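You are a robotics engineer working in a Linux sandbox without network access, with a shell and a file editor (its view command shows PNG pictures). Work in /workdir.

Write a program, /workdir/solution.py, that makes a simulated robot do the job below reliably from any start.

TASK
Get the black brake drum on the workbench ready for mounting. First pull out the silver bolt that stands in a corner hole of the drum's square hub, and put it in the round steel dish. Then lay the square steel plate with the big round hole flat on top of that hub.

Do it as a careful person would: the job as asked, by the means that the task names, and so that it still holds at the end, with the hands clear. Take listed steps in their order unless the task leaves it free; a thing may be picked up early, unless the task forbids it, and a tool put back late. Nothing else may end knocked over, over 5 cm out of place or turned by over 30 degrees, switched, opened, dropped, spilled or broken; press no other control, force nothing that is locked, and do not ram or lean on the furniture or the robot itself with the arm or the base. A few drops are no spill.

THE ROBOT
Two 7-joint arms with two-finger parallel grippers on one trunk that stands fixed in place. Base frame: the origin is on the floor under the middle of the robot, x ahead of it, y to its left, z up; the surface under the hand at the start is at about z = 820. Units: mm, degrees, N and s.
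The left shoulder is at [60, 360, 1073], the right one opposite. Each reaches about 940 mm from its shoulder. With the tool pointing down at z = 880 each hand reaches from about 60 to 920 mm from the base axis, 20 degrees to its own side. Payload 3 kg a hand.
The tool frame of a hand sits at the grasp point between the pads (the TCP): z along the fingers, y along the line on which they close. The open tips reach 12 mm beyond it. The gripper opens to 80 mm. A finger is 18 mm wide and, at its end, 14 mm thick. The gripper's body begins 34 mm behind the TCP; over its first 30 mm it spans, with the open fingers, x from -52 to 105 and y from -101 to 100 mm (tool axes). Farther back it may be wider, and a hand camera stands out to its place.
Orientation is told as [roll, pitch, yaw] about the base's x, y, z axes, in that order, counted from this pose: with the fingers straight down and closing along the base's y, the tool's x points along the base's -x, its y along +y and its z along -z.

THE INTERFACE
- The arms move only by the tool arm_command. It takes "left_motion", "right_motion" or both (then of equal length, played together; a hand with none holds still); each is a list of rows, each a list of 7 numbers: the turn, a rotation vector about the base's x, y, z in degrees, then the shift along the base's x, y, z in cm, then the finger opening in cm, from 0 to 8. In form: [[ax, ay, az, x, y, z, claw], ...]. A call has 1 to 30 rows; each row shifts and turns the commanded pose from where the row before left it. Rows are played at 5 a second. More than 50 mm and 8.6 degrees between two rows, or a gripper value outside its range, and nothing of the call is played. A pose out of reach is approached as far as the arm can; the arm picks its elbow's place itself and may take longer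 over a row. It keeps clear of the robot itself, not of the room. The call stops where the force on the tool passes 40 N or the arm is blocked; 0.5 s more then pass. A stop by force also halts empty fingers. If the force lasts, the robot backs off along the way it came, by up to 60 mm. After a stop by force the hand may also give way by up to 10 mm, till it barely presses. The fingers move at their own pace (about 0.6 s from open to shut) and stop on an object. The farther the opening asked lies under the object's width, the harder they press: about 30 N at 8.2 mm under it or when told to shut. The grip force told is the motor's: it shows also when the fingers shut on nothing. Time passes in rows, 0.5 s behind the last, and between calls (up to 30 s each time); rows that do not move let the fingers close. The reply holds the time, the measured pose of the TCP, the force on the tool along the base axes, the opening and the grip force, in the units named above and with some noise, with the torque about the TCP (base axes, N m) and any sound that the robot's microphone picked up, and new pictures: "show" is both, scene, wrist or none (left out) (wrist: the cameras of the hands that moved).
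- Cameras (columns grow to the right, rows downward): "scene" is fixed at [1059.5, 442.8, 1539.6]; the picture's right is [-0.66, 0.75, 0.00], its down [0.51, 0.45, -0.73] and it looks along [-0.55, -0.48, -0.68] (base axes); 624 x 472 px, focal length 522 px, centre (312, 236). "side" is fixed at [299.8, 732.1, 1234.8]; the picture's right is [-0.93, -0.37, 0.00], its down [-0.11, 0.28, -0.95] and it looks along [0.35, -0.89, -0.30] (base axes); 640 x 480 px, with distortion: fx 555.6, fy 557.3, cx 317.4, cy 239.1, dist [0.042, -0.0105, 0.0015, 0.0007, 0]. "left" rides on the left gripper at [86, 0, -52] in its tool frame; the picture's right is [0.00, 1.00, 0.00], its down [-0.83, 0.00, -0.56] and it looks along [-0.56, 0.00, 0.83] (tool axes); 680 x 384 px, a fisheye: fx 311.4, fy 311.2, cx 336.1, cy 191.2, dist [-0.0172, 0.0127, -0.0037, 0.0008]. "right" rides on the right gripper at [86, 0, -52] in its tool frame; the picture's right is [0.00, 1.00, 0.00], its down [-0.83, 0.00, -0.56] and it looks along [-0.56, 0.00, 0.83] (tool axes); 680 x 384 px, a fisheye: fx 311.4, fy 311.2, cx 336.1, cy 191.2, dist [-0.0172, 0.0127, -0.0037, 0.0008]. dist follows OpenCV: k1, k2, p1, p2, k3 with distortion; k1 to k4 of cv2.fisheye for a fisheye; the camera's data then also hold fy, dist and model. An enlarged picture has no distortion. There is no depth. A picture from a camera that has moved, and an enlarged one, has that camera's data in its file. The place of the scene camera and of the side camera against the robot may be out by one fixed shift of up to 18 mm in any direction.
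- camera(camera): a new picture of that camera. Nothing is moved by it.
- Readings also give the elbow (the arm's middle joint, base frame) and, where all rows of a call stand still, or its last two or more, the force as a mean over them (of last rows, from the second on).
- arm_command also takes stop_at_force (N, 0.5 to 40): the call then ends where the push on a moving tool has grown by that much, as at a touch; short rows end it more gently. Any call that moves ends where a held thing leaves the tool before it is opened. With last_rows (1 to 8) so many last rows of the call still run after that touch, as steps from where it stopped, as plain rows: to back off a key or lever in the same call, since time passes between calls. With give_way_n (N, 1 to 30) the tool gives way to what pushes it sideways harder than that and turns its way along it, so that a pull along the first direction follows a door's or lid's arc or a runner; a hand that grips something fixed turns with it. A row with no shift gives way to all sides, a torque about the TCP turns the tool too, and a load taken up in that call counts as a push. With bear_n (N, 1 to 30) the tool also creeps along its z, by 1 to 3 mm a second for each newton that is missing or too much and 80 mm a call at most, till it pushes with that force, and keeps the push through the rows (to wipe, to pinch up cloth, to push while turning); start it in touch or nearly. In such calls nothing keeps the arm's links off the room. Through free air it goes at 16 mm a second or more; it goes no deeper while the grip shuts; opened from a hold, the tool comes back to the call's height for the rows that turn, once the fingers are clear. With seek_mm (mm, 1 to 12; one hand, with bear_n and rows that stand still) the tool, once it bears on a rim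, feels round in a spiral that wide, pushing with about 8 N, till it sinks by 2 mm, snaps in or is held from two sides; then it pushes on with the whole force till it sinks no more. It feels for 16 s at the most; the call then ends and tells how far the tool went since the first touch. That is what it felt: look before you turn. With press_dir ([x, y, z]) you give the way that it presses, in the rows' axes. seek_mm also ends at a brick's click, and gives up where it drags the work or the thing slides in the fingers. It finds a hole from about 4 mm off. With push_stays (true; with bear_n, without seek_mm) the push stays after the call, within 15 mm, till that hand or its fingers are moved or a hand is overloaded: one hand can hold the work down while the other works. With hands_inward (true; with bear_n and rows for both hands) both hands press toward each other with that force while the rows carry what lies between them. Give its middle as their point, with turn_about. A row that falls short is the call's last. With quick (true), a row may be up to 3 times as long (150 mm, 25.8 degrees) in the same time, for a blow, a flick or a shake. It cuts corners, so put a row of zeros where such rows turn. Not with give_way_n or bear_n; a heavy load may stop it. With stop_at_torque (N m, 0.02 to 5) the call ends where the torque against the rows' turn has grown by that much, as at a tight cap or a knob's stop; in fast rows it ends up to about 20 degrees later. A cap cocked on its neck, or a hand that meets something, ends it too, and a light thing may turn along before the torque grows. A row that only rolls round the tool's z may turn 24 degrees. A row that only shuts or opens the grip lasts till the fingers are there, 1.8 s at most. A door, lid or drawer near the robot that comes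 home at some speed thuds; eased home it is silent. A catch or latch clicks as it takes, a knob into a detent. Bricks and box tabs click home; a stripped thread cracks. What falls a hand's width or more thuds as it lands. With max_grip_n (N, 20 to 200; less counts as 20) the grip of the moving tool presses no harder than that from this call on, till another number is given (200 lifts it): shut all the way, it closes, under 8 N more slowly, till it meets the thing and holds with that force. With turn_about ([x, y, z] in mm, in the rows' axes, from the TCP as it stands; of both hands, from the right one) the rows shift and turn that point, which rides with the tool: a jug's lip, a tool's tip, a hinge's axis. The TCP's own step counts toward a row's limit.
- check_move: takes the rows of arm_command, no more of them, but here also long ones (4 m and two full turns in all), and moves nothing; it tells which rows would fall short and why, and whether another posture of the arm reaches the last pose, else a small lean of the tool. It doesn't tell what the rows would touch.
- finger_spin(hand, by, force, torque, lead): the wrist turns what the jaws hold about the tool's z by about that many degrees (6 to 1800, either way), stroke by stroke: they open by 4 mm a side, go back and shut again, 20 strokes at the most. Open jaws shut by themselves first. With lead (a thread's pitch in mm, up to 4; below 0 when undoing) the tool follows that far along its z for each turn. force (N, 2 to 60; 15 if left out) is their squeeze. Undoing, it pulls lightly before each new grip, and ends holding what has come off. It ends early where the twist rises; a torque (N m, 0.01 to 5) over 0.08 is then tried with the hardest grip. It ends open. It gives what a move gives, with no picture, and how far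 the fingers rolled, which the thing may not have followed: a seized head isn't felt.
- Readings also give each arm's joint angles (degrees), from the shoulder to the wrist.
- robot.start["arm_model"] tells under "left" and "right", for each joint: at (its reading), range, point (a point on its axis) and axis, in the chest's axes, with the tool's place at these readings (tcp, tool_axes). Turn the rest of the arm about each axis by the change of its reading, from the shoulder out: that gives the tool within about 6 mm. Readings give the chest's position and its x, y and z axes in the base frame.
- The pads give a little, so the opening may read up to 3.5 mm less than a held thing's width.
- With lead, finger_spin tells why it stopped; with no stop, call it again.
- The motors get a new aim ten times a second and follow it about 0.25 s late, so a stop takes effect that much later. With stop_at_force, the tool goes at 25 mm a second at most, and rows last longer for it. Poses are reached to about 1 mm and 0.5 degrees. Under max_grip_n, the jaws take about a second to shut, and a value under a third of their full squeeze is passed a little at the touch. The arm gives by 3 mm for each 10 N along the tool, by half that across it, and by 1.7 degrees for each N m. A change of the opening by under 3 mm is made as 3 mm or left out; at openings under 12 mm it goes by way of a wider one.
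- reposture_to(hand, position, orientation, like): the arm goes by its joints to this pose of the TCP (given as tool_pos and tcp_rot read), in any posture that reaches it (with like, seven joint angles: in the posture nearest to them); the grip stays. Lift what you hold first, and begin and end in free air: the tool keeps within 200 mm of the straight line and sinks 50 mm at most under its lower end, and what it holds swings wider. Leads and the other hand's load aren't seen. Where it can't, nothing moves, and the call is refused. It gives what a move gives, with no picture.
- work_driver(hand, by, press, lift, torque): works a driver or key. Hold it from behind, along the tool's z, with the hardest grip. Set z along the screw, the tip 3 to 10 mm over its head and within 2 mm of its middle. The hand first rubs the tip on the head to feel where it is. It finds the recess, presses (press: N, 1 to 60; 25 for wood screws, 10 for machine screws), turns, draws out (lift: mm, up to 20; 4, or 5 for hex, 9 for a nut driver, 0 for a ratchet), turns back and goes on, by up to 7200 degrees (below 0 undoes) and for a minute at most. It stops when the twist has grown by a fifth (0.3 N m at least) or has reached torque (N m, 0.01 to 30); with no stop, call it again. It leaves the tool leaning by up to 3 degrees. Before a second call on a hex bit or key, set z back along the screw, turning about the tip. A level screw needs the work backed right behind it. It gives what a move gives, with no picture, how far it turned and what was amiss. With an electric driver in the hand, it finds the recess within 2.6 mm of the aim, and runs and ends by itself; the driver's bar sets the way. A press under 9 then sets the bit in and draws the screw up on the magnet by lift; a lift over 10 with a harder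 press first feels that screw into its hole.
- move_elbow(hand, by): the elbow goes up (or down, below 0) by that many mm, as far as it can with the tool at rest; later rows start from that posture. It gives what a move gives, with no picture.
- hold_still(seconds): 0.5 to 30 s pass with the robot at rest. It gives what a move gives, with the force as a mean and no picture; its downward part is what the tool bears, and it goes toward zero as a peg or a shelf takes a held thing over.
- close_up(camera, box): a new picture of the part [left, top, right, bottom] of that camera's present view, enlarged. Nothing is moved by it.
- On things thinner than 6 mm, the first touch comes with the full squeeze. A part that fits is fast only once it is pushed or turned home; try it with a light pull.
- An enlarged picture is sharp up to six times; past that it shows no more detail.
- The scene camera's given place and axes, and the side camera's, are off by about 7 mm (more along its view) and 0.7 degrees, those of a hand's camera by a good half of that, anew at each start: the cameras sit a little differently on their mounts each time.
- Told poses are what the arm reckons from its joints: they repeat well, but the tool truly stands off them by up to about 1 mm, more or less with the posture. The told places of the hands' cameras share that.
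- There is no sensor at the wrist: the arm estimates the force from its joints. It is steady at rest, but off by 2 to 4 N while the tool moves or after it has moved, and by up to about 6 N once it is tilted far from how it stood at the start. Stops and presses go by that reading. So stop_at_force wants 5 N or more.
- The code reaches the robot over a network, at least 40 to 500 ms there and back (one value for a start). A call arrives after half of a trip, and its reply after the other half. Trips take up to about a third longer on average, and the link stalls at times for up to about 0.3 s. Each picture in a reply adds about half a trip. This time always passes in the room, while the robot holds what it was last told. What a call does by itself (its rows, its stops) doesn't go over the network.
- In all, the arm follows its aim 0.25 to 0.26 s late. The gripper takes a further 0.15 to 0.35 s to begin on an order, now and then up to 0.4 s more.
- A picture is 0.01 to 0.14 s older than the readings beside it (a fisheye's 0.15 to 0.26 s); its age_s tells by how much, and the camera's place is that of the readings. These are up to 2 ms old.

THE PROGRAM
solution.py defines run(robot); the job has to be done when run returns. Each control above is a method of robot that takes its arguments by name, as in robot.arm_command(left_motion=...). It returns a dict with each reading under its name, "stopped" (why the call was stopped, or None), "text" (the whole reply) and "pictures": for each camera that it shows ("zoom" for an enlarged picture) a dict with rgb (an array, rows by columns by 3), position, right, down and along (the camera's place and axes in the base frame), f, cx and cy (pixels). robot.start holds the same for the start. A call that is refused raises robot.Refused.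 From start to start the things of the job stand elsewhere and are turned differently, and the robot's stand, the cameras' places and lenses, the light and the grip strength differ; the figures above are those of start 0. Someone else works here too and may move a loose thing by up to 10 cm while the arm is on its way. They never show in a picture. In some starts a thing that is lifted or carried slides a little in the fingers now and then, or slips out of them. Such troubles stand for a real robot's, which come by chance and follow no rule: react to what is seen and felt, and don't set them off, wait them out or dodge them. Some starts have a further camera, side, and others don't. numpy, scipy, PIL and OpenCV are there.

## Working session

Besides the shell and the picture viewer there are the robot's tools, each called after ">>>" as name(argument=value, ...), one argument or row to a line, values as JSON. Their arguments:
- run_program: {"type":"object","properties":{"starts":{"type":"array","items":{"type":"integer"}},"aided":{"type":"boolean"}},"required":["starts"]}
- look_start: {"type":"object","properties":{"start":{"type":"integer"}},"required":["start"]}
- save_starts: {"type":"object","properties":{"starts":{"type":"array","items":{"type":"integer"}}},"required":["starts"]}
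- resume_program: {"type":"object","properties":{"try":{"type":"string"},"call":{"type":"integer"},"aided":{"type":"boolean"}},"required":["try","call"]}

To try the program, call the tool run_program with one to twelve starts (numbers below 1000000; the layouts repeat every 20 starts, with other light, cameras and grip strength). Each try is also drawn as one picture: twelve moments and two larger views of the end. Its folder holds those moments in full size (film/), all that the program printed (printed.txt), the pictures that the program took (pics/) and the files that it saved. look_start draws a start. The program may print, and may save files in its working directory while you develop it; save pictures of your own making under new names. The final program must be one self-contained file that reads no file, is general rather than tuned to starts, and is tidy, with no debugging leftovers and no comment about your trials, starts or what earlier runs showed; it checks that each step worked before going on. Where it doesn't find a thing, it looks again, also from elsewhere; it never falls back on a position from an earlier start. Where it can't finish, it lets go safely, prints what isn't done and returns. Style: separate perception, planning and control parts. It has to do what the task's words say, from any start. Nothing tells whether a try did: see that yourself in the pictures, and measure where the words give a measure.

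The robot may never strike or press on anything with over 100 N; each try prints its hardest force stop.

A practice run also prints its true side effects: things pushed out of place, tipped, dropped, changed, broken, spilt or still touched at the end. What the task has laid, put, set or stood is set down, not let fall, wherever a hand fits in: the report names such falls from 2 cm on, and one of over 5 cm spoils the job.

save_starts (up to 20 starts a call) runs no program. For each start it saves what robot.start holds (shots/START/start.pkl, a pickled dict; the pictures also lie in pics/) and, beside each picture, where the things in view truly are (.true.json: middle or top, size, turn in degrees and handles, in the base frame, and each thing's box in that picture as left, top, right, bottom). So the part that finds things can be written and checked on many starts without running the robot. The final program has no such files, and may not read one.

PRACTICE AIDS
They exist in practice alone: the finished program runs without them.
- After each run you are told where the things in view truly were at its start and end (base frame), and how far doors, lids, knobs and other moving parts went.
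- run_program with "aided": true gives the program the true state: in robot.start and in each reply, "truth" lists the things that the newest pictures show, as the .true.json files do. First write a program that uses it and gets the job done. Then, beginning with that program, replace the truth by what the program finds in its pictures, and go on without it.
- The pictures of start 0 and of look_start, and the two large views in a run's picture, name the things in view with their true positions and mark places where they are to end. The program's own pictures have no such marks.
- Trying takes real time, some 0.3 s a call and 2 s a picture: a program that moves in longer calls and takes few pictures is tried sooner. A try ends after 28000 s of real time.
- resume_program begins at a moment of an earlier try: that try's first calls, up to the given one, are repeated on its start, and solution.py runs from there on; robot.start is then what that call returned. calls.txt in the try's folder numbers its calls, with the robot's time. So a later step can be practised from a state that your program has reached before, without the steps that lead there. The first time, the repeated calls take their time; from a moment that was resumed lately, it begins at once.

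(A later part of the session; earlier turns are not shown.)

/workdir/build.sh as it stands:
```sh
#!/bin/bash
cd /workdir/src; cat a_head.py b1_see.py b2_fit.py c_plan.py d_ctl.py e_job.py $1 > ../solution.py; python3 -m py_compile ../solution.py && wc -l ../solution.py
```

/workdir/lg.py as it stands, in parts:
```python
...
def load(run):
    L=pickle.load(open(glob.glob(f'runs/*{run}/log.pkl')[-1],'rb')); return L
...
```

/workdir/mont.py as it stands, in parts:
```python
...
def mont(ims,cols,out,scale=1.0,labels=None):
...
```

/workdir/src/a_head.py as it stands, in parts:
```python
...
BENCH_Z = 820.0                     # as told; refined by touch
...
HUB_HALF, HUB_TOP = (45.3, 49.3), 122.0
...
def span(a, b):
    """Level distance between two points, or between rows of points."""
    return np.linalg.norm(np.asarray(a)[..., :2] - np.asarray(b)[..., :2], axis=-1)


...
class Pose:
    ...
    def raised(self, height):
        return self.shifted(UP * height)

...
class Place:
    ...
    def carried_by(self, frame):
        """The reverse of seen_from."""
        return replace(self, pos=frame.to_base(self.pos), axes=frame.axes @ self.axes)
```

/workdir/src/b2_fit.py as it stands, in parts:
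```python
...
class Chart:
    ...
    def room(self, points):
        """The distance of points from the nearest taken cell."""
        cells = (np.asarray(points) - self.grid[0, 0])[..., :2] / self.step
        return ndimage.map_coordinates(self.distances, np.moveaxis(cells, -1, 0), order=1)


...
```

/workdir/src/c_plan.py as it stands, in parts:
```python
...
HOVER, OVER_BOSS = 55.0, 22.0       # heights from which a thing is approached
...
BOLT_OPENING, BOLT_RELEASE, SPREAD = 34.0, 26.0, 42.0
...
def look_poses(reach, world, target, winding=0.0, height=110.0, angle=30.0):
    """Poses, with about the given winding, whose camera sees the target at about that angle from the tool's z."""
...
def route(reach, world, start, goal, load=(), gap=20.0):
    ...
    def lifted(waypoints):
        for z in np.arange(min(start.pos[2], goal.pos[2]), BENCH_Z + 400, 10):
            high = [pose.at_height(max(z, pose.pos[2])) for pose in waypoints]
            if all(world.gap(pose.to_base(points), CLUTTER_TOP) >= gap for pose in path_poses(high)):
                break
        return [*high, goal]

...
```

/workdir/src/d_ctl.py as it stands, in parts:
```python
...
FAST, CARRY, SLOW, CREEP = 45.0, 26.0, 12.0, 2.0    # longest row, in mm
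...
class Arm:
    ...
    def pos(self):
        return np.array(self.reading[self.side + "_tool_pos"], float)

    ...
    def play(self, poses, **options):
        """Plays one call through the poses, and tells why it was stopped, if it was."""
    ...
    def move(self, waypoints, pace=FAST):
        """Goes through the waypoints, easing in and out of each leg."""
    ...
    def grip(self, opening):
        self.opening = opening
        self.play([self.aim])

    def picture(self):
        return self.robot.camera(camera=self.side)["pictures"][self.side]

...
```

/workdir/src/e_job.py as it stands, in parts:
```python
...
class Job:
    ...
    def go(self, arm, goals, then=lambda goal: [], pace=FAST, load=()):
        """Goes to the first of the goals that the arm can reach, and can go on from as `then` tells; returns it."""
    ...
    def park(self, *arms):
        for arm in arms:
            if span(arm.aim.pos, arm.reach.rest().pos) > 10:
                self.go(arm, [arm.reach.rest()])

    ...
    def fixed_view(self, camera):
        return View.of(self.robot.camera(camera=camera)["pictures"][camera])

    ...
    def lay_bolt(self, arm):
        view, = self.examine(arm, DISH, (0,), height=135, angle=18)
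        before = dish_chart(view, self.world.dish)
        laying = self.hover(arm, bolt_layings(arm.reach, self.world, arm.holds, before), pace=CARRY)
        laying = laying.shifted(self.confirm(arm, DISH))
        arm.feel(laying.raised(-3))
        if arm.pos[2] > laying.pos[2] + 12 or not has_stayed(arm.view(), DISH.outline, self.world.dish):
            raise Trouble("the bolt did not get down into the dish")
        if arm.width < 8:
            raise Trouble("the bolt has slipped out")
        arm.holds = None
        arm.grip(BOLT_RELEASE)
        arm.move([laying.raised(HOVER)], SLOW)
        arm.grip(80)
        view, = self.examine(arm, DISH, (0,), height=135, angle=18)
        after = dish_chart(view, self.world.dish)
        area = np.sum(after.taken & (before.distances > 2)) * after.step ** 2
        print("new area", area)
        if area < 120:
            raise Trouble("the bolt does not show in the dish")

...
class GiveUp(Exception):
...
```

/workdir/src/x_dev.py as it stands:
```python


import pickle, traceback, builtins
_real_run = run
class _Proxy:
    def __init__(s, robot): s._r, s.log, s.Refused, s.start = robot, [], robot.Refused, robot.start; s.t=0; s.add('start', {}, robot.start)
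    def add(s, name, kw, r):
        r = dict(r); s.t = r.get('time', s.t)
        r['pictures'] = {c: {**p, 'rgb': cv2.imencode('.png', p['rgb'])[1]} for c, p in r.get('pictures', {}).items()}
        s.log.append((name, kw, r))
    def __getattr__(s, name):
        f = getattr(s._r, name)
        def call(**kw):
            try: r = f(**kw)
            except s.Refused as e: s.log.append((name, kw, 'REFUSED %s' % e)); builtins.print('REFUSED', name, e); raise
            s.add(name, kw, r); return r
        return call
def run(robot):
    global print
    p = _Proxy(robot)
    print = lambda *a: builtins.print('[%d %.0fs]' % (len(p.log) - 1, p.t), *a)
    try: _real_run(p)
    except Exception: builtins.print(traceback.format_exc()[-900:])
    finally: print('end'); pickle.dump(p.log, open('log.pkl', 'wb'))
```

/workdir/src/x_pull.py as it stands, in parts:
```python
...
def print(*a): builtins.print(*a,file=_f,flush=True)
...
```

```bash
cd /workdir && for r in 013_start15 013_start17 013_start9 013_start16; do echo == $r; python3 lg.py $r 12 33; done
```

```text
== 013_start15
12 CAM right silver=([741,-143,939],-131,0) plate=([918,337,825],-152,0) drum=([791,-143,888],-131,0)
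13 24s r 1 F [764.3, -115.4, 1052.1] [0, 0, -38] f [0, -1, 2] w 0.0 
14 check ok
15 27s r 7 F [740.2, -142.8, 1022.4] [0, -20, -12] f [-1, -1, 0] w 0.0 
16 CAM right silver=([741,-143,939],-131,0) plate=([918,337,825],-152,0) drum=([791,-143,888],-131,0)
17 29s r 3 F [746.0, -143.9, 999.8] [0, -20, -12] f [-2, -2, 1] w 0.0 
18 33s r 16 F6.0 [746.8, -144.6, 974.9] [0, -20, -12] f [0, -1, 1] w 0.0 stopped in row 16 (right hand): the force on the tool changed by as much as was asked; the commanded pose now 
19 34s r 4 F6.0 [747.0, -143.6, 974.8] [0, -20, -12] f [0, -2, 1] w 0.0 stopped in row 4 (right hand): the force on the tool changed by as much as was asked; the commanded pose now l
20 CAM right silver=([742,-143,940],-131,0) plate=([918,337,825],-152,0) drum=([791,-143,888],-131,0)
21 36s r 2 F [739.8, -141.8, 979.2] [0, -20, -13] f [-1, 0, 1] w 0.0 
22 38s r 1 F [739.8, -142.0, 979.1] [0, -20, -13] f [-1, 0, 1] w 34.0 
23 40s r 6 F6.0 [739.3, -142.0, 966.7] [0, -20, -13] f [-1, 0, 2] w 34.0 
24 41s r 1 F [739.4, -142.0, 966.6] [0, -20, -13] f [-1, 0, 2] w 14.1 
25 46s r 19 F10.0 [738.8, -143.8, 985.5] [0, -20, 27] f [0, -1, -1] w 13.9 
26 47s r 5 F10.0 [738.9, -144.2, 994.7] [0, -20, 27] f [1, 0, 0] w 13.9 
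27 48s r 4 F [738.7, -144.2, 1021.2] [0, -20, 27] f [0, 0, 0] w 0.0 stopped in row 4 (right hand): the held thing left the tool; the commanded pose is now the measured one
28 check ok
29 53s r 19 F [341.0, -490.8, 1223.1] [0, 0, -25] f [0, 0, 1] w 0.0 
== 013_start17
12 CAM left silver=([526,434,939],99,0) plate=([333,736,825],-166,0) drum=([495,396,888],99,0)
13 20s l 1 F [495.0, 396.8, 1052.3] [0, 0, -50] f [0, 0, -2] w 0.0 
14 check ok
15 24s l 13 F [528.2, 436.9, 1021.3] [0, -20, -111] f [2, 0, 0] w 0.0 
16 CAM left silver=([526,434,939],99,0) plate=([333,736,825],-166,0) drum=([495,396,888],99,0)
17 25s l 3 F [525.6, 429.8, 999.2] [0, -20, -111] f [-1, 1, -1] w 0.0 
18 29s l 16 F6.0 [526.1, 429.7, 974.8] [0, -20, -111] f [1, 1, 2] w 0.0 stopped in row 15 (left hand): the force on the tool changed by as much as was asked; the commanded pose now l
19 30s l 4 F6.0 [526.2, 430.0, 974.8] [0, -20, -111] f [1, 0, 2] w 0.0 stopped in row 3 (left hand): the force on the tool changed by as much as was asked; the commanded pose now li
20 CAM left silver=([526,434,939],99,0) plate=([333,736,825],-166,0) drum=([495,396,888],99,0)
21 31s l 1 F [528.2, 436.3, 978.6] [0, -20, -111] f [0, 0, 0] w 0.0 
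22 32s l 1 F [528.2, 436.4, 978.5] [0, -20, -111] f [0, 0, 0] w 34.1 
23 34s l 6 F6.0 [527.5, 436.1, 966.7] [0, -20, -111] f [0, 1, 0] w 34.1 
24 35s l 1 F [527.5, 436.1, 966.8] [0, -20, -111] f [0, 1, 0] w 15.8 
25 38s l 19 F10.0 [525.8, 436.6, 977.7] [0, -20, -94] f [-1, 0, 0] w 15.8 stopped in row 10 (left hand): the force on the tool passed its limit at 40 N (the readings are from after the
26 40s l 8 F10.0 [526.2, 436.5, 983.6] [0, -20, -71] f [-3, 1, -2] w 15.6 
27 42s l 5 F10.0 [527.3, 437.1, 992.6] [0, -20, -71] f [1, 0, -2] w 15.6 
28 43s l 4 F [527.3, 436.8, 1020.1] [0, -20, -71] f [0, 2, -2] w 0.0 stopped in row 4 (left hand): the held thing left the tool; the commanded pose is now the measured one
29 check ok
30 47s l 19 F [340.6, 490.5, 1223.0] [0, 0, 25] f [1, 0, 0] w 0.0 
== 013_start9
12 CAM right silver=([662,-101,939],-152,0) plate=([336,136,825],94,0) drum=([708,-118,888],-152,0)
13 24s r 1 F [707.5, -118.2, 1052.4] [0, 0, -35] f [-1, 0, 0] w 0.0 
14 check ok
15 26s r 7 F [660.1, -99.8, 1022.4] [0, -20, -7] f [-1, 0, 0] w 0.0 
16 CAM right silver=([662,-101,939],-152,0) plate=([336,136,825],94,0) drum=([708,-118,888],-152,0)
17 28s r 3 F [666.7, -101.8, 999.6] [0, -20, -7] f [-1, 0, 0] w 0.0 
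18 32s r 16 F6.0 [666.8, -101.9, 974.5] [0, -20, -7] f [0, 0, 2] w 0.0 stopped in row 16 (right hand): the force on the tool changed by as much as was asked; the commanded pose now 
19 33s r 4 F6.0 [667.3, -101.5, 974.5] [0, -20, -7] f [0, 0, 0] w 0.0 stopped in row 4 (right hand): the force on the tool changed by as much as was asked; the commanded pose now l
20 CAM right silver=([662,-101,939],-152,0) plate=([336,136,825],94,0) drum=([708,-118,888],-152,0)
21 34s r 2 F [659.1, -101.4, 978.5] [0, -20, -7] f [0, -1, 0] w 0.0 
22 36s r 1 F [658.9, -101.3, 978.7] [0, -20, -7] f [-1, -1, 0] w 33.8 
23 38s r 6 F6.0 [659.0, -101.1, 966.3] [0, -20, -7] f [-1, 0, 1] w 33.8 
24 39s r 1 F [659.0, -101.1, 966.4] [0, -20, -7] f [-1, 0, 1] w 15.6 
25 41s r 19 F10.0 [659.5, -101.8, 977.6] [0, -20, 11] f [-1, -1, 2] w 15.6 stopped in row 10 (right hand): the force on the tool passed its limit at 40 N (the readings are from after th
26 44s r 8 F10.0 [660.4, -102.6, 985.4] [0, -20, 33] f [-2, 2, 1] w 15.6 
27 45s r 5 F10.0 [660.5, -102.8, 994.0] [0, -20, 33] f [-2, 1, -1] w 15.6 
28 47s r 4 F [660.4, -102.7, 1020.5] [0, -20, 33] f [-1, 0, 0] w 15.6 
29 check ok
30 51s r 18 F [366.4, -90.9, 968.6] [0, 0, 41] f [-1, 0, 0] w 15.6 
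31 CAM right silver=([362,-95,943],-111,20) plate=([336,136,825],94,0) drum=([708,-118,888],-152,0)
32 check ok
== 013_start16
12 CAM right silver=([651,-97,939],-124,0) plate=([818,323,825],-132,0) drum=([699,-91,888],-124,0)
13 24s r 1 F [693.3, -89.3, 1052.1] [0, 0, -32] f [2, 1, 0] w 0.0 
14 check ok
15 26s r 7 F [649.8, -96.8, 1021.7] [0, -20, -6] f [1, 0, 2] w 0.0 
16 CAM right silver=([651,-97,939],-124,0) plate=([818,323,825],-132,0) drum=([699,-91,888],-124,0)
17 28s r 3 F [657.1, -97.5, 1000.1] [0, -20, -6] f [0, -1, 1] w 0.0 
18 31s r 16 F6.0 [657.7, -97.5, 974.7] [0, -20, -6] f [0, -1, 2] w 0.0 stopped in row 16 (right hand): the force on the tool changed by as much as was asked; the commanded pose now 
19 33s r 4 F6.0 [656.8, -97.7, 974.8] [0, -20, -6] f [2, 0, 1] w 0.0 stopped in row 4 (right hand): the force on the tool changed by as much as was asked; the commanded pose now l
20 CAM right silver=([651,-97,939],-124,0) plate=([818,323,825],-132,0) drum=([699,-91,888],-124,0)
21 34s r 2 F [649.9, -96.4, 978.0] [0, -20, -6] f [1, 0, 1] w 0.0 
22 35s r 1 F [649.9, -96.4, 978.1] [0, -20, -6] f [1, 0, 1] w 33.9 
23 37s r 6 F6.0 [650.3, -96.1, 966.3] [0, -20, -6] f [0, 0, 1] w 33.9 
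24 38s r 1 F [650.3, -96.2, 966.3] [0, -20, -6] f [0, -1, 1] w 13.8 
25 41s r 19 F10.0 [651.1, -97.6, 978.2] [0, -20, 11] f [0, -1, 2] w 13.8 stopped in row 10 (right hand): the force on the tool changed by as much as was asked; the commanded pose now 
26 43s r 8 F10.0 [651.2, -98.0, 984.2] [0, -20, 34] f [1, -1, 0] w 13.8 
27 45s r 5 F10.0 [651.1, -98.0, 993.5] [0, -20, 34] f [1, 0, 0] w 13.8 
28 46s r 4 F [650.9, -98.2, 1020.6] [0, -20, 34] f [0, 0, -1] w 13.8 
29 check ok
30 50s r 16 F [623.4, -367.3, 968.0] [0, 0, -1] f [1, 0, 0] w 13.8 
31 CAM right silver=([615,-367,943],-119,20) plate=([818,323,825],-132,0) drum=([699,-91,888],-124,0)
32 check ok
```

```bash
cd /workdir && sed -n 1,200p src/x_pull.py | tail -50; for r in runs/008_start6 runs/009_start*; do echo == $r; head -c 1500 $r/printed.txt; done; ls runs
```

```text
        a.move([p.raised(14)],SLOW); t=a.feel_down(p.pos[2]-3); s.say(a,'bolt down %s plan z %.1f lean %.0f'%(t,p.pos[2],held.carried_by(p).lean))
        s.shot(side,'bolt_down'); print('   before',brief(s.T['silver']))
        a.grip(BOLT_RELEASE); a.move([p.raised(HOVER)],SLOW); s.look(a,w.dish.above(DISH_FLOOR),'dish_after',0,FAST,120); print('   after',brief(s.T['silver']),'plan',held.carried_by(p).pos.round())
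    def plate(s):
        w=s.world; reaches=[a.reach for a in s.arms.values()]
        for k in range(6):
            s.shot('scene','scene')
            opts=[(c,(r.side,'direct',p)) for r in reaches for c,p in direct_transfers(r,w,w.plate)]
            if not opts or min(o[0] for o in opts)>3.5:
                spots=[(0,w.plate.pos*(1-u-v)+w.dish.pos*u+w.drum.pos*v) for u in np.arange(0,1,.1) for v in np.arange(0,1-u,.1)]
                spots=[p for p in spots if span(p[1],w.drum.pos)>240 and span(p[1],w.dish.pos)>190]
                opts+=[(c+3,(r.side,'relay',p)) for r in reaches for c,p in relay_transfers(r,reaches,w,spots)]
            print('best cost %.1f'%min(o[0] for o in opts))
            plans=ranked(opts); side=plans[0][0]; a=s.take(side); p0=w.plate.pos
            a.grip(80)
            for wd in (45,-45): s.look(a,w.plate.above(10),'plate',wd)
            if span(p0,w.plate.pos)>3: print('MOVED plate',p0,w.plate.pos); continue
            a.grip(0)
            def path(p):
                g,l=p[2]; return route(w,a.aim,g.raised(HOVER))+[g,g.raised(HOVER)]+route(w,g.raised(HOVER),l.raised(HOVER))+[l]
            _,kind,(g,l)=s.first(a,[p for p in plans if p[0]==side],path)
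            a.move(route(w,a.aim,g.raised(HOVER))); s.shot(side,'plate_near')
            if span(p0,w.plate.pos)>3: print('MOVED plate late',p0,w.plate.pos); continue
            a.move([g.raised(14)],SLOW); t=a.feel_down(g.pos[2]-8); s.say(a,'%s touch %s tip %.1f'%(kind,t,a.pos[2]-g.tip_drop))
            g=g.at_height(a.pos[2]-0.6+PLATE_THICK-spread_depth(g.tilt)); a.settle(g); a.grip(SPREAD); s.shot(side,'plate_gripped')
            held=w.plate.seen_from(a)
            load=[held.to_base(box_points((-52,0,52),(-56,0,56),(0,)))]
            a.move([g.raised(HOVER)],SLOW); s.shot(side,'plate_held'); s.say(a,'lifted %s'%[s.T['plate'][k] for k in('centre','yaw','tilt')])
            if kind=='direct':
                l=min(hub_layings(a.reach,w,held,g),key=lambda o:o[0]+abs(o[1].yaw-l.yaw))[1]
                a.move(route(w,a.aim,l.raised(OVER_BOSS),load,15),CARRY); s.shot(side,'over_hub'); s.say(a,'over %s %s'%([s.T['plate'][k] for k in('centre','yaw','tilt')],w.drum.pos))
                l=l.shifted([*(w.drum.pos-np.array(s.T['plate']['centre']))[:2],0]); a.settle(l.raised(6))
                t=a.feel_down(l.pos[2]-10,8); s.say(a,'down %s tip %.1f'%(t,a.pos[2]-l.tip_drop))
            else:
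                a.move(route(w,a.aim,l.raised(HOVER),load),CARRY); a.move([l.raised(10)],SLOW); t=a.feel_down(l.pos[2]-5); s.say(a,'down %s'%t)
            a.grip(0); a.move([l.raised(HOVER)],SLOW); a.grip(80)
            s.look(a,w.drum.above(HUB_TOP) if kind=='direct' else l.pos,'plate_after'); print('   after',[s.T['plate'][k] for k in('centre','yaw','tilt','foot_top_z')],w.drum.pos,w.drum.yaw)
            if kind=='direct': return
def run(robot):
    s=Aided(robot)
    try:
        for f in (s.bolt,):
            try: f()
            except Trouble as e:
                print('TROUBLE',f.__name__,e)
                for a in s.arms.values(): s.say(a,'at')
                a.pause(2); s.shot('scene','trouble'); print(brief(s.T['silver']),brief(s.T['plate']))
                for a in s.arms.values(): s.shot(a.side,'trouble'); a.move([a.aim.raised(60)]); a.move(route(s.world,a.aim,a.reach.rest()))
                s.shot('scene','trouble2')
    finally: pickle.dump(s.log,open('log.pkl','wb'))
== runs/008_start6
== runs/009_start1
== runs/009_start10
== runs/009_start11
== runs/009_start18
== runs/009_start2
== runs/009_start6
002_start0
003_start0
004_start0
005_start0
006_start0
006_start8
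007_start1
007_start11
007_start15
007_start18
007_start3
007_start6
007_start7
007_start8
008_start6
009_start1
009_start10
009_start11
009_start18
009_start2
009_start6
012_start0
012_start1
012_start3
012_start8
013_start12
013_start13
013_start14
013_start15
013_start16
013_start17
013_start18
013_start19
013_start4
013_start5
013_start8
013_start9
```

```bash
cd /workdir && for r in 012_start0 012_start1 012_start3 012_start8 013_start4 013_start8 013_start12 013_start19; do echo == $r; python3 lg.py $r 20 32 | grep -E "F10|w 1[0-9]" | cut -c1-150; done; grep -h -B1 -A3 "passed its limit" runs/013_start9/calls.txt | head -20; python3 - <<'E'
from lg import *
L=load('013_start9'); print(L[25][2]['text'][:1500])
E
```

```text
== 012_start0
25 39s l 1 F [741.2, 17.9, 966.5] [0, -20, -26] f [1, -1, 0] w 14.0 
26 41s l 5 F10.0 [742.9, 18.1, 978.9] [0, -20, -26] f [1, 1, 0] w 14.0 stopped in row 5 (left hand): the force on the tool changed by as much as was a
27 42s l 2 F10.0 [742.8, 18.1, 978.8] [0, -20, -27] f [5, 0, 5] w 14.0 
28 45s l 11 F10.0 [741.2, 16.7, 983.7] [0, -20, 3] f [0, 0, 0] w 15.4 
29 47s l 5 F10.0 [741.6, 16.5, 993.2] [0, -20, 3] f [0, -1, -1] w 15.4 
30 48s l 4 F [741.4, 16.7, 1020.4] [0, -20, 3] f [0, 1, -3] w 15.4 
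== 012_start1
24 36s r 1 F [747.8, -294.6, 966.6] [0, -20, -45] f [4, -2, 0] w 15.6 
25 38s r 5 F10.0 [748.1, -294.4, 978.6] [0, -20, -45] f [1, 0, 0] w 15.6 stopped in row 5 (right hand): the force on the tool changed by as much as wa
26 39s r 2 F10.0 [748.0, -294.3, 978.6] [0, -20, -45] f [5, -1, 6] w 15.6 
27 42s r 11 F10.0 [746.6, -295.8, 984.5] [0, -20, -15] f [1, -3, 0] w 13.8 
28 44s r 5 F10.0 [746.8, -295.4, 992.5] [0, -20, -14] f [2, -1, -3] w 13.8 
29 45s r 4 F [745.8, -295.2, 1020.0] [0, -20, -14] f [4, -2, -1] w 13.8 
== 012_start3
24 43s r 1 F [721.2, 98.9, 966.9] [0, -20, -6] f [0, 0, -1] w 13.9 
25 45s r 5 F10.0 [720.7, 99.1, 978.8] [0, -20, -6] f [-3, -3, 0] w 13.9 stopped in row 5 (right hand): the force on the tool changed by as much as was
26 46s r 2 F10.0 [720.7, 99.0, 978.8] [0, -20, -5] f [-3, -2, 4] w 13.9 
27 49s r 11 F10.0 [721.7, 97.4, 984.6] [0, -20, 25] f [0, -1, 0] w 15.4 
28 51s r 5 F10.0 [721.3, 97.4, 993.4] [0, -20, 25] f [0, -1, -2] w 15.4 
29 53s r 4 F [721.6, 97.7, 1020.0] [0, -20, 25] f [0, 0, -1] w 15.4 
31 59s r 24 F [593.0, -289.9, 967.9] [0, 0, 8] f [1, -1, -1] w 15.4 
== 012_start8
27 39s r 1 F [795.1, -99.5, 966.6] [0, -10, -60] f [0, 1, 0] w 14.0 
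28 40s r 4 F10.0 [794.6, -100.2, 974.9] [0, -10, -60] f [0, 1, -2] w 14.0 
29 41s r 11 F10.0 [793.4, -99.6, 977.0] [0, -10, -60] f [-3, 0, 2] w 14.3 stopped in row 1 (right hand): the force on the tool passed its limit at 40 
30 43s r 8 F10.0 [795.4, -100.0, 982.4] [0, -10, -31] f [0, 0, 0] w 16.0 
31 44s r 5 F10.0 [795.6, -100.8, 991.6] [0, -10, -31] f [0, 0, -2] w 16.0 
== 013_start4
24 45s r 1 F [710.5, -154.5, 966.6] [0, -20, 78] f [2, 0, 0] w 14.0 
25 48s r 19 F10.0 [711.3, -153.6, 978.1] [0, -20, 95] f [0, -2, 1] w 14.0 stopped in row 10 (right hand): the force on the tool changed by as much as 
26 50s r 8 F10.0 [711.8, -154.5, 983.7] [0, -20, 118] f [0, -1, -1] w 14.0 
27 52s r 5 F10.0 [712.0, -154.3, 993.1] [0, -20, 118] f [0, 0, -2] w 14.0 
28 54s r 4 F [712.2, -154.7, 1020.2] [0, -20, 118] f [1, -2, -3] w 14.0 
30 59s r 20 F [417.1, -2.6, 968.1] [0, 0, 45] f [-1, -2, 0] w 13.6 
== 013_start8
24 37s r 1 F [795.2, -98.7, 965.9] [0, -10, -60] f [0, 1, 1] w 14.3 
25 39s r 19 F10.0 [793.7, -99.1, 977.2] [0, -10, -43] f [-4, -3, 2] w 14.3 stopped in row 10 (right hand): the force on the tool passed its limit at 4
26 42s r 8 F10.0 [795.0, -98.5, 982.0] [0, -10, -21] f [-1, 0, -1] w 14.3 
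27 43s r 5 F10.0 [794.8, -98.8, 990.9] [0, -10, -20] f [0, 0, -1] w 14.0 
28 44s r 4 F [794.7, -98.5, 1018.0] [0, -10, -20] f [0, 0, -2] w 14.0 
30 49s r 18 F [490.9, -98.6, 966.3] [0, 0, 31] f [-1, 1, -2] w 14.0 
== 013_start12
25 39s r 1 F [695.4, -85.4, 965.9] [0, -20, -17] f [1, 0, 0] w 15.8 
26 41s r 20 F10.0 [695.8, -86.3, 977.8] [0, -20, 0] f [0, -1, -1] w 15.8 stopped in row 10 (right hand): the force on the tool changed by as much as w
27 43s r 8 F10.0 [695.9, -87.2, 984.8] [0, -20, 23] f [0, -2, 0] w 15.5 
28 45s r 5 F10.0 [696.1, -86.9, 994.3] [0, -20, 23] f [0, -1, -1] w 15.5 
29 46s r 4 F [696.1, -87.2, 1020.6] [0, -20, 23] f [0, -2, 0] w 15.5 
31 51s r 20 F [468.4, -328.0, 968.7] [0, 0, 5] f [1, 0, 0] w 15.5 
== 013_start19
24 41s r 1 F [669.6, -54.2, 965.9] [0, -20, -4] f [1, 0, 2] w 14.0 
25 44s r 19 F10.0 [669.9, -54.5, 977.8] [0, -20, 14] f [1, -1, 0] w 14.0 stopped in row 10 (right hand): the force on the tool changed by as much as w
26 46s r 8 F10.0 [670.0, -54.8, 984.9] [0, -20, 36] f [0, 0, -2] w 14.1 
27 48s r 5 F10.0 [669.8, -55.4, 993.7] [0, -20, 36] f [-1, 0, -3] w 14.1 
28 49s r 4 F [670.1, -55.3, 1021.1] [0, -20, 36] f [-1, 0, -3] w 14.1 
30 53s r 13 F [460.4, -115.8, 968.3] [0, 0, 32] f [1, 0, 0] w 14.1 
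time: 41.4
left_tool_pos: [340.8, 491.1, 1223.0]
left_tcp_rot: [0.0, -0.1, 24.9]
left_wrist_force: [0.8, -1.2, 1.4]
left_ft_torque: [0.21, 0.26, 0.13]
left_width: 80.2
left_grip_force: 0.1
left_joint angles: [-1.0, -47.2, -15.5, 135.7, -11.3, 90.3, 13.2]
left_elbow: [-118.0, 379.0, 1345.9]
right_tool_pos: [659.5, -101.8, 977.6]
right_tcp_rot: [-0.2, -20.2, 10.9]
right_wrist_force: [-0.7, -0.9, 2.1]
right_ft_torque: [-0.01, -0.23, -0.03]
right_width: 15.6
right_grip_force: 37.2
right_joint angles: [27.2, 16.4, -3.8, 117.9, -8.1, 26.2, 19.5]
right_elbow: [212.1, -288.2, 1353.0]
right joints allow a turn about the tool's z of: [140.0, -260.0]
chest position: [-0.2, 0.0, 1072.8]
chest axes: [[1.0, 0.0, 0.0], [0.0, 1.0, 0.0], [0.0, 0.0, 1.0]]
stops so far: 1, the hardest at 40 N
stopped in row 10 (right hand): the force on the tool passed its limit at 40 N (the readings are from after the stop); the commanded pose is now the measured one
```

```bash
cd /workdir && python3 lg.py 013_start9 60 86 6 | cut -c1-170
```

```text
60 96s r 1 F [336.3, 135.6, 891.9] [0, 0, 41] f [0, 1, 2] w 0.0 
61 CAM right silver=([310,-110,842],-60,79) plate=([336,136,825],94,0) drum=([708,-118,888],-152,0)
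62 98s r 4 F [336.3, 135.1, 861.9] [0, 0, 41] f [0, 0, 2] w 0.0 
63 103s r 19 F6.0 [336.0, 135.0, 832.3] [0, 0, 41] f [0, 1, 0] w 0.0 stopped in row 19 (right hand): the force on the tool changed by as much as was asked; the commanded 
64 104s r 5 F6.0 [336.0, 135.1, 832.3] [0, 0, 41] f [0, 0, 0] w 0.0 stopped in row 3 (right hand): the force on the tool changed by as much as was asked; the commanded po
65 CAM right silver=([310,-110,842],-60,79) plate=([336,136,825],94,0) drum=([708,-118,888],-152,0)
66 105s r 1 F [336.5, 136.3, 835.4] [0, 0, 41] f [0, 0, 0] w 0.0 
67 111s r 1 F [336.5, 136.1, 835.3] [0, 0, 41] f [0, 0, -1] w 27.0 
68 113s r 7 F [336.7, 136.1, 888.1] [0, 0, 41] f [1, 0, -8] w 27.0 
69 CAM right silver=([310,-110,842],-60,79) plate=([336,136,878],98,0) drum=([708,-118,888],-152,0)
70 check ok
71 115s r 6 F [336.4, 136.1, 988.2] [0, 0, 41] f [-2, 1, -10] w 27.0 
72 121s r 26 F [708.1, -118.7, 992.0] [0, 0, -29] f [-2, 2, -6] w 27.0 
73 CAM right silver=([310,-110,842],-60,79) plate=([708,-118,981],27,0) drum=([708,-118,888],-152,0)
74 122s r 2 F [707.9, -118.4, 975.8] [-1, 0, -29] f [0, 0, -6] w 27.4 
75 123s r 1 F [708.3, -119.5, 977.9] [-1, 0, -29] f [-1, 0, -7] w 27.4 
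76 126s r 10 F8.0 [708.2, -118.9, 969.4] [0, 0, -29] f [-1, 1, -1] w 27.4 stopped in row 10 (right hand): the force on the tool changed by as much as was asked; the comma
77 127s r 5 F8.0 [708.1, -119.1, 969.4] [0, 0, -29] f [0, 1, 0] w 27.4 stopped in row 4 (right hand): the force on the tool changed by as much as was asked; the commanded
78 CAM right silver=([310,-110,842],-60,79) plate=([708,-118,959],27,0) drum=([708,-118,888],-152,0)
79 128s r 1 F [708.0, -119.0, 969.6] [0, 0, -29] f [0, 0, 2] w 6.5 stopped in row 1 (right hand): the force on the tool passed its limit at 40 N (the readings are from af
80 130s r 7 F [707.8, -119.0, 1024.2] [0, 0, -29] f [-1, 1, 0] w 0.0 
81 132s r 1 F [707.7, -119.0, 1024.1] [0, 0, -29] f [-1, 1, 0] w 79.8 
82 check ok
83 135s r 10 F [707.3, -118.0, 1052.3] [0, 0, 20] f [0, 1, 0] w 79.8 
84 CAM right silver=([310,-110,842],-60,79) plate=([707,-119,947],21,0) drum=([708,-118,888],-152,0)
85 check ok
```

View /workdir/v/m.png

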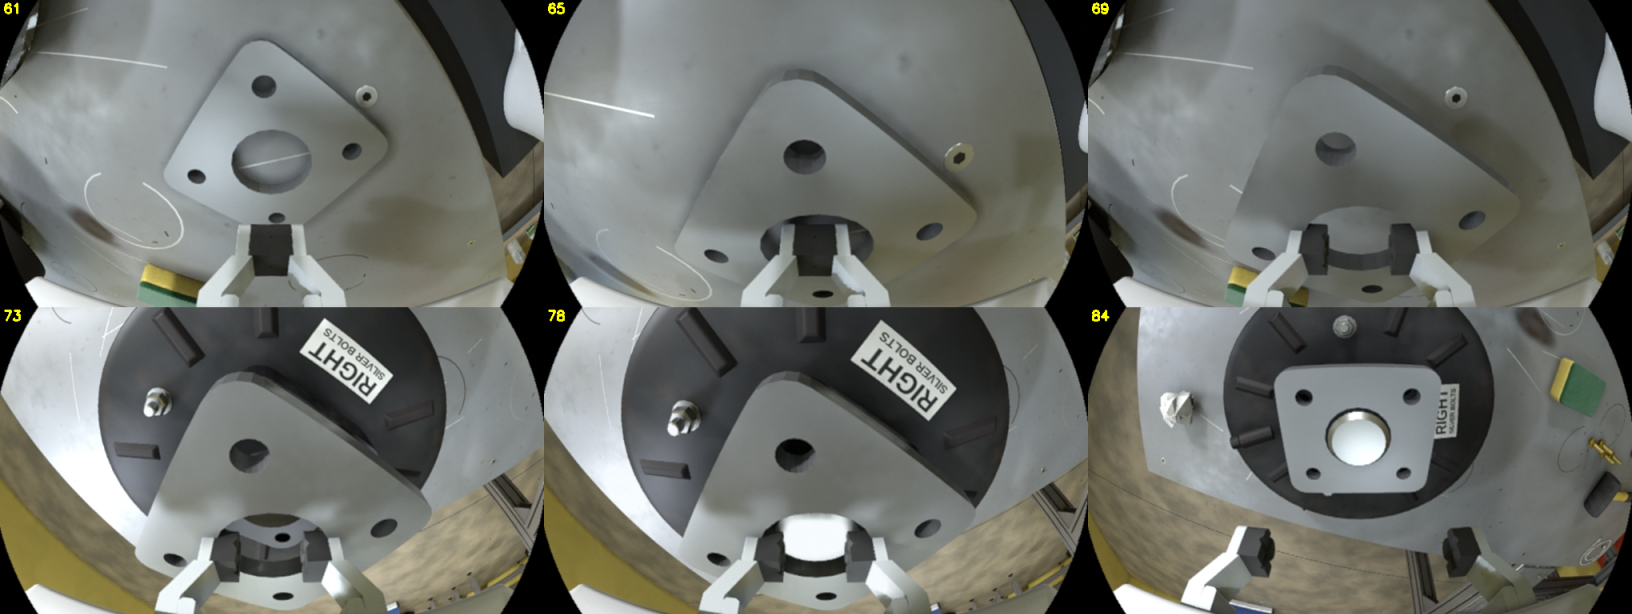

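```bash
cd /workdir && ls runs/013_start15 runs/013_start15/film | head -40; cat mont.py; python3 - <<'E'
import cv2,glob,numpy as np
from mont import mont
I=[cv2.imread(sorted(glob.glob(f'runs/013_start{s}/film/*'))[-k]) for s in (15,17) for k in (1,2)]
print([i.shape for i in I]); mont(I,2,'v/m.png',1.0,[0,1,2,3])
E
```

```text
runs/013_start15:
calls.txt
film
film.png
log.pkl
pics
printed.txt
solution.py

runs/013_start15/film:
00_0s.png
01_7s.png
02_7s.png
03_16s.png
04_22s.png
05_29s.png
06_29s.png
07_34s.png
08_39s.png
09_46s.png
10_53s.png
11_53s.png
import cv2,numpy as np,sys
def mont(ims,cols,out,scale=1.0,labels=None):
    h=max(i.shape[0] for i in ims);w=max(i.shape[1] for i in ims)
    rows=(len(ims)+cols-1)//cols
    M=np.zeros((rows*h,cols*w,3),np.uint8)
    for k,i in enumerate(ims):
        if i.ndim==2: i=cv2.cvtColor(i,cv2.COLOR_GRAY2BGR)
        i=i.copy()
        if labels: cv2.putText(i,str(labels[k]),(4,16),0,0.55,(0,255,255),2)
        M[k//cols*h:k//cols*h+i.shape[0],k%cols*w:k%cols*w+i.shape[1]]=i
    if scale!=1: M=cv2.resize(M,None,fx=scale,fy=scale,interpolation=cv2.INTER_AREA if scale<1 else cv2.INTER_CUBIC)
    cv2.imwrite(out,M)
if __name__=='__main__':
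    mont([cv2.imread(f) for f in sys.argv[4:]],int(sys.argv[2]),sys.argv[1],float(sys.argv[3]),[f.split('/')[-1][:-4] for f in sys.argv[4:]])
[(400, 640, 3), (400, 640, 3), (400, 640, 3), (400, 640, 3)]
```

View /workdir/runs/013_start17/film.png

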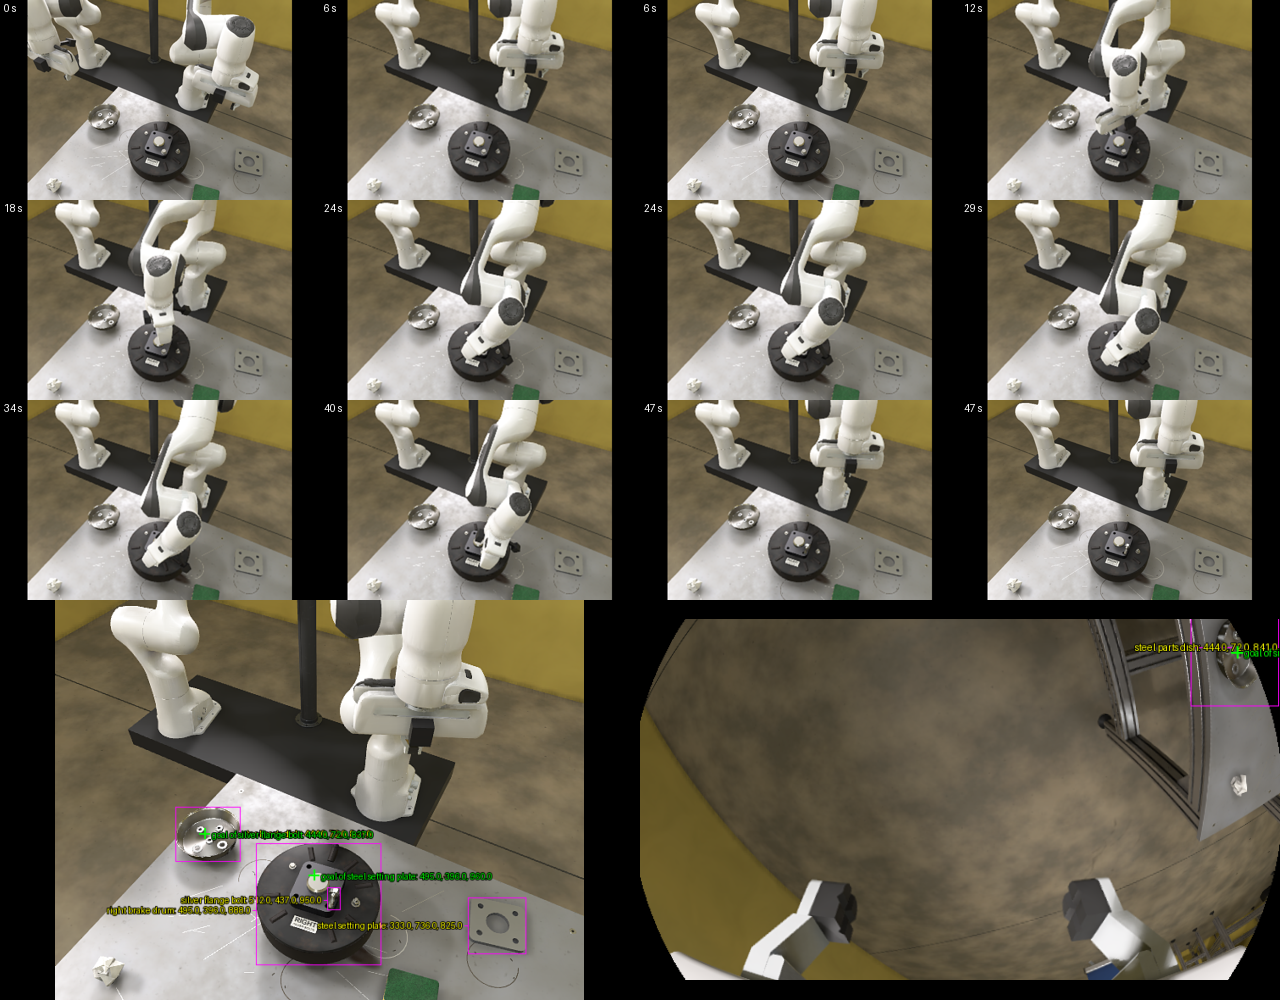

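```bash
cd /workdir && python3 - <<'E'
import re
def sub(f,a,b):
    s=open('src/'+f).read(); assert s.count(a)==1,(f,a,s.count(a)); open('src/'+f,'w').write(s.replace(a,b))
sub('c_plan.py',"for z in np.arange(min(start.pos[2], goal.pos[2]), BENCH_Z + 400, 10):","for z in min(start.pos[2], goal.pos[2]) + np.arange(0, 400, 10):")
sub('e_job.py',"after.taken & (before.distances > 2)","after.taken & (before.room(after.grid) > 2)")
sub('e_job.py','''        arm.holds = None
        arm.grip(0)
        arm.move([arm.aim.raised(HOVER)], SLOW)
''','''        arm.holds = None
        arm.play([arm.aim.raised(1.5)])
        arm.grip(max(arm.width - 10, 12))
        arm.move([arm.aim.raised(HOVER)], SLOW)
''')
E
cat > src/x_survey.py <<'E'


_back_off = Job.back_off
def _survey_back_off(self):
    lost = [a for a in self.arms if a.holds and not 8 < a.width < SPREAD - 6]
    if lost:
        arm = lost[0]; at = arm.holds.carried_by(arm).pos; arm.holds = None
        print('LOST at', at.round(), 'w', arm.width)
        arm.move([arm.aim.raised(HOVER)], SLOW); arm.grip(80); arm.picture()
        top = HUB_TOP if span(at, self.world.drum.pos) < 150 else 0
        at = np.append(at[:2], BENCH_Z + top)
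        for w in (55, -55):
            self.go(arm, look_poses(arm.reach, self.world, at, w)); arm.picture()
        self.park(arm); self.fixed_view('scene')
        raise GiveUp('lost')
    _back_off(self)
Job.back_off = _survey_back_off
E
./build.sh "x_survey.py x_dev.py"
```

```text
1363 ../solution.py
```

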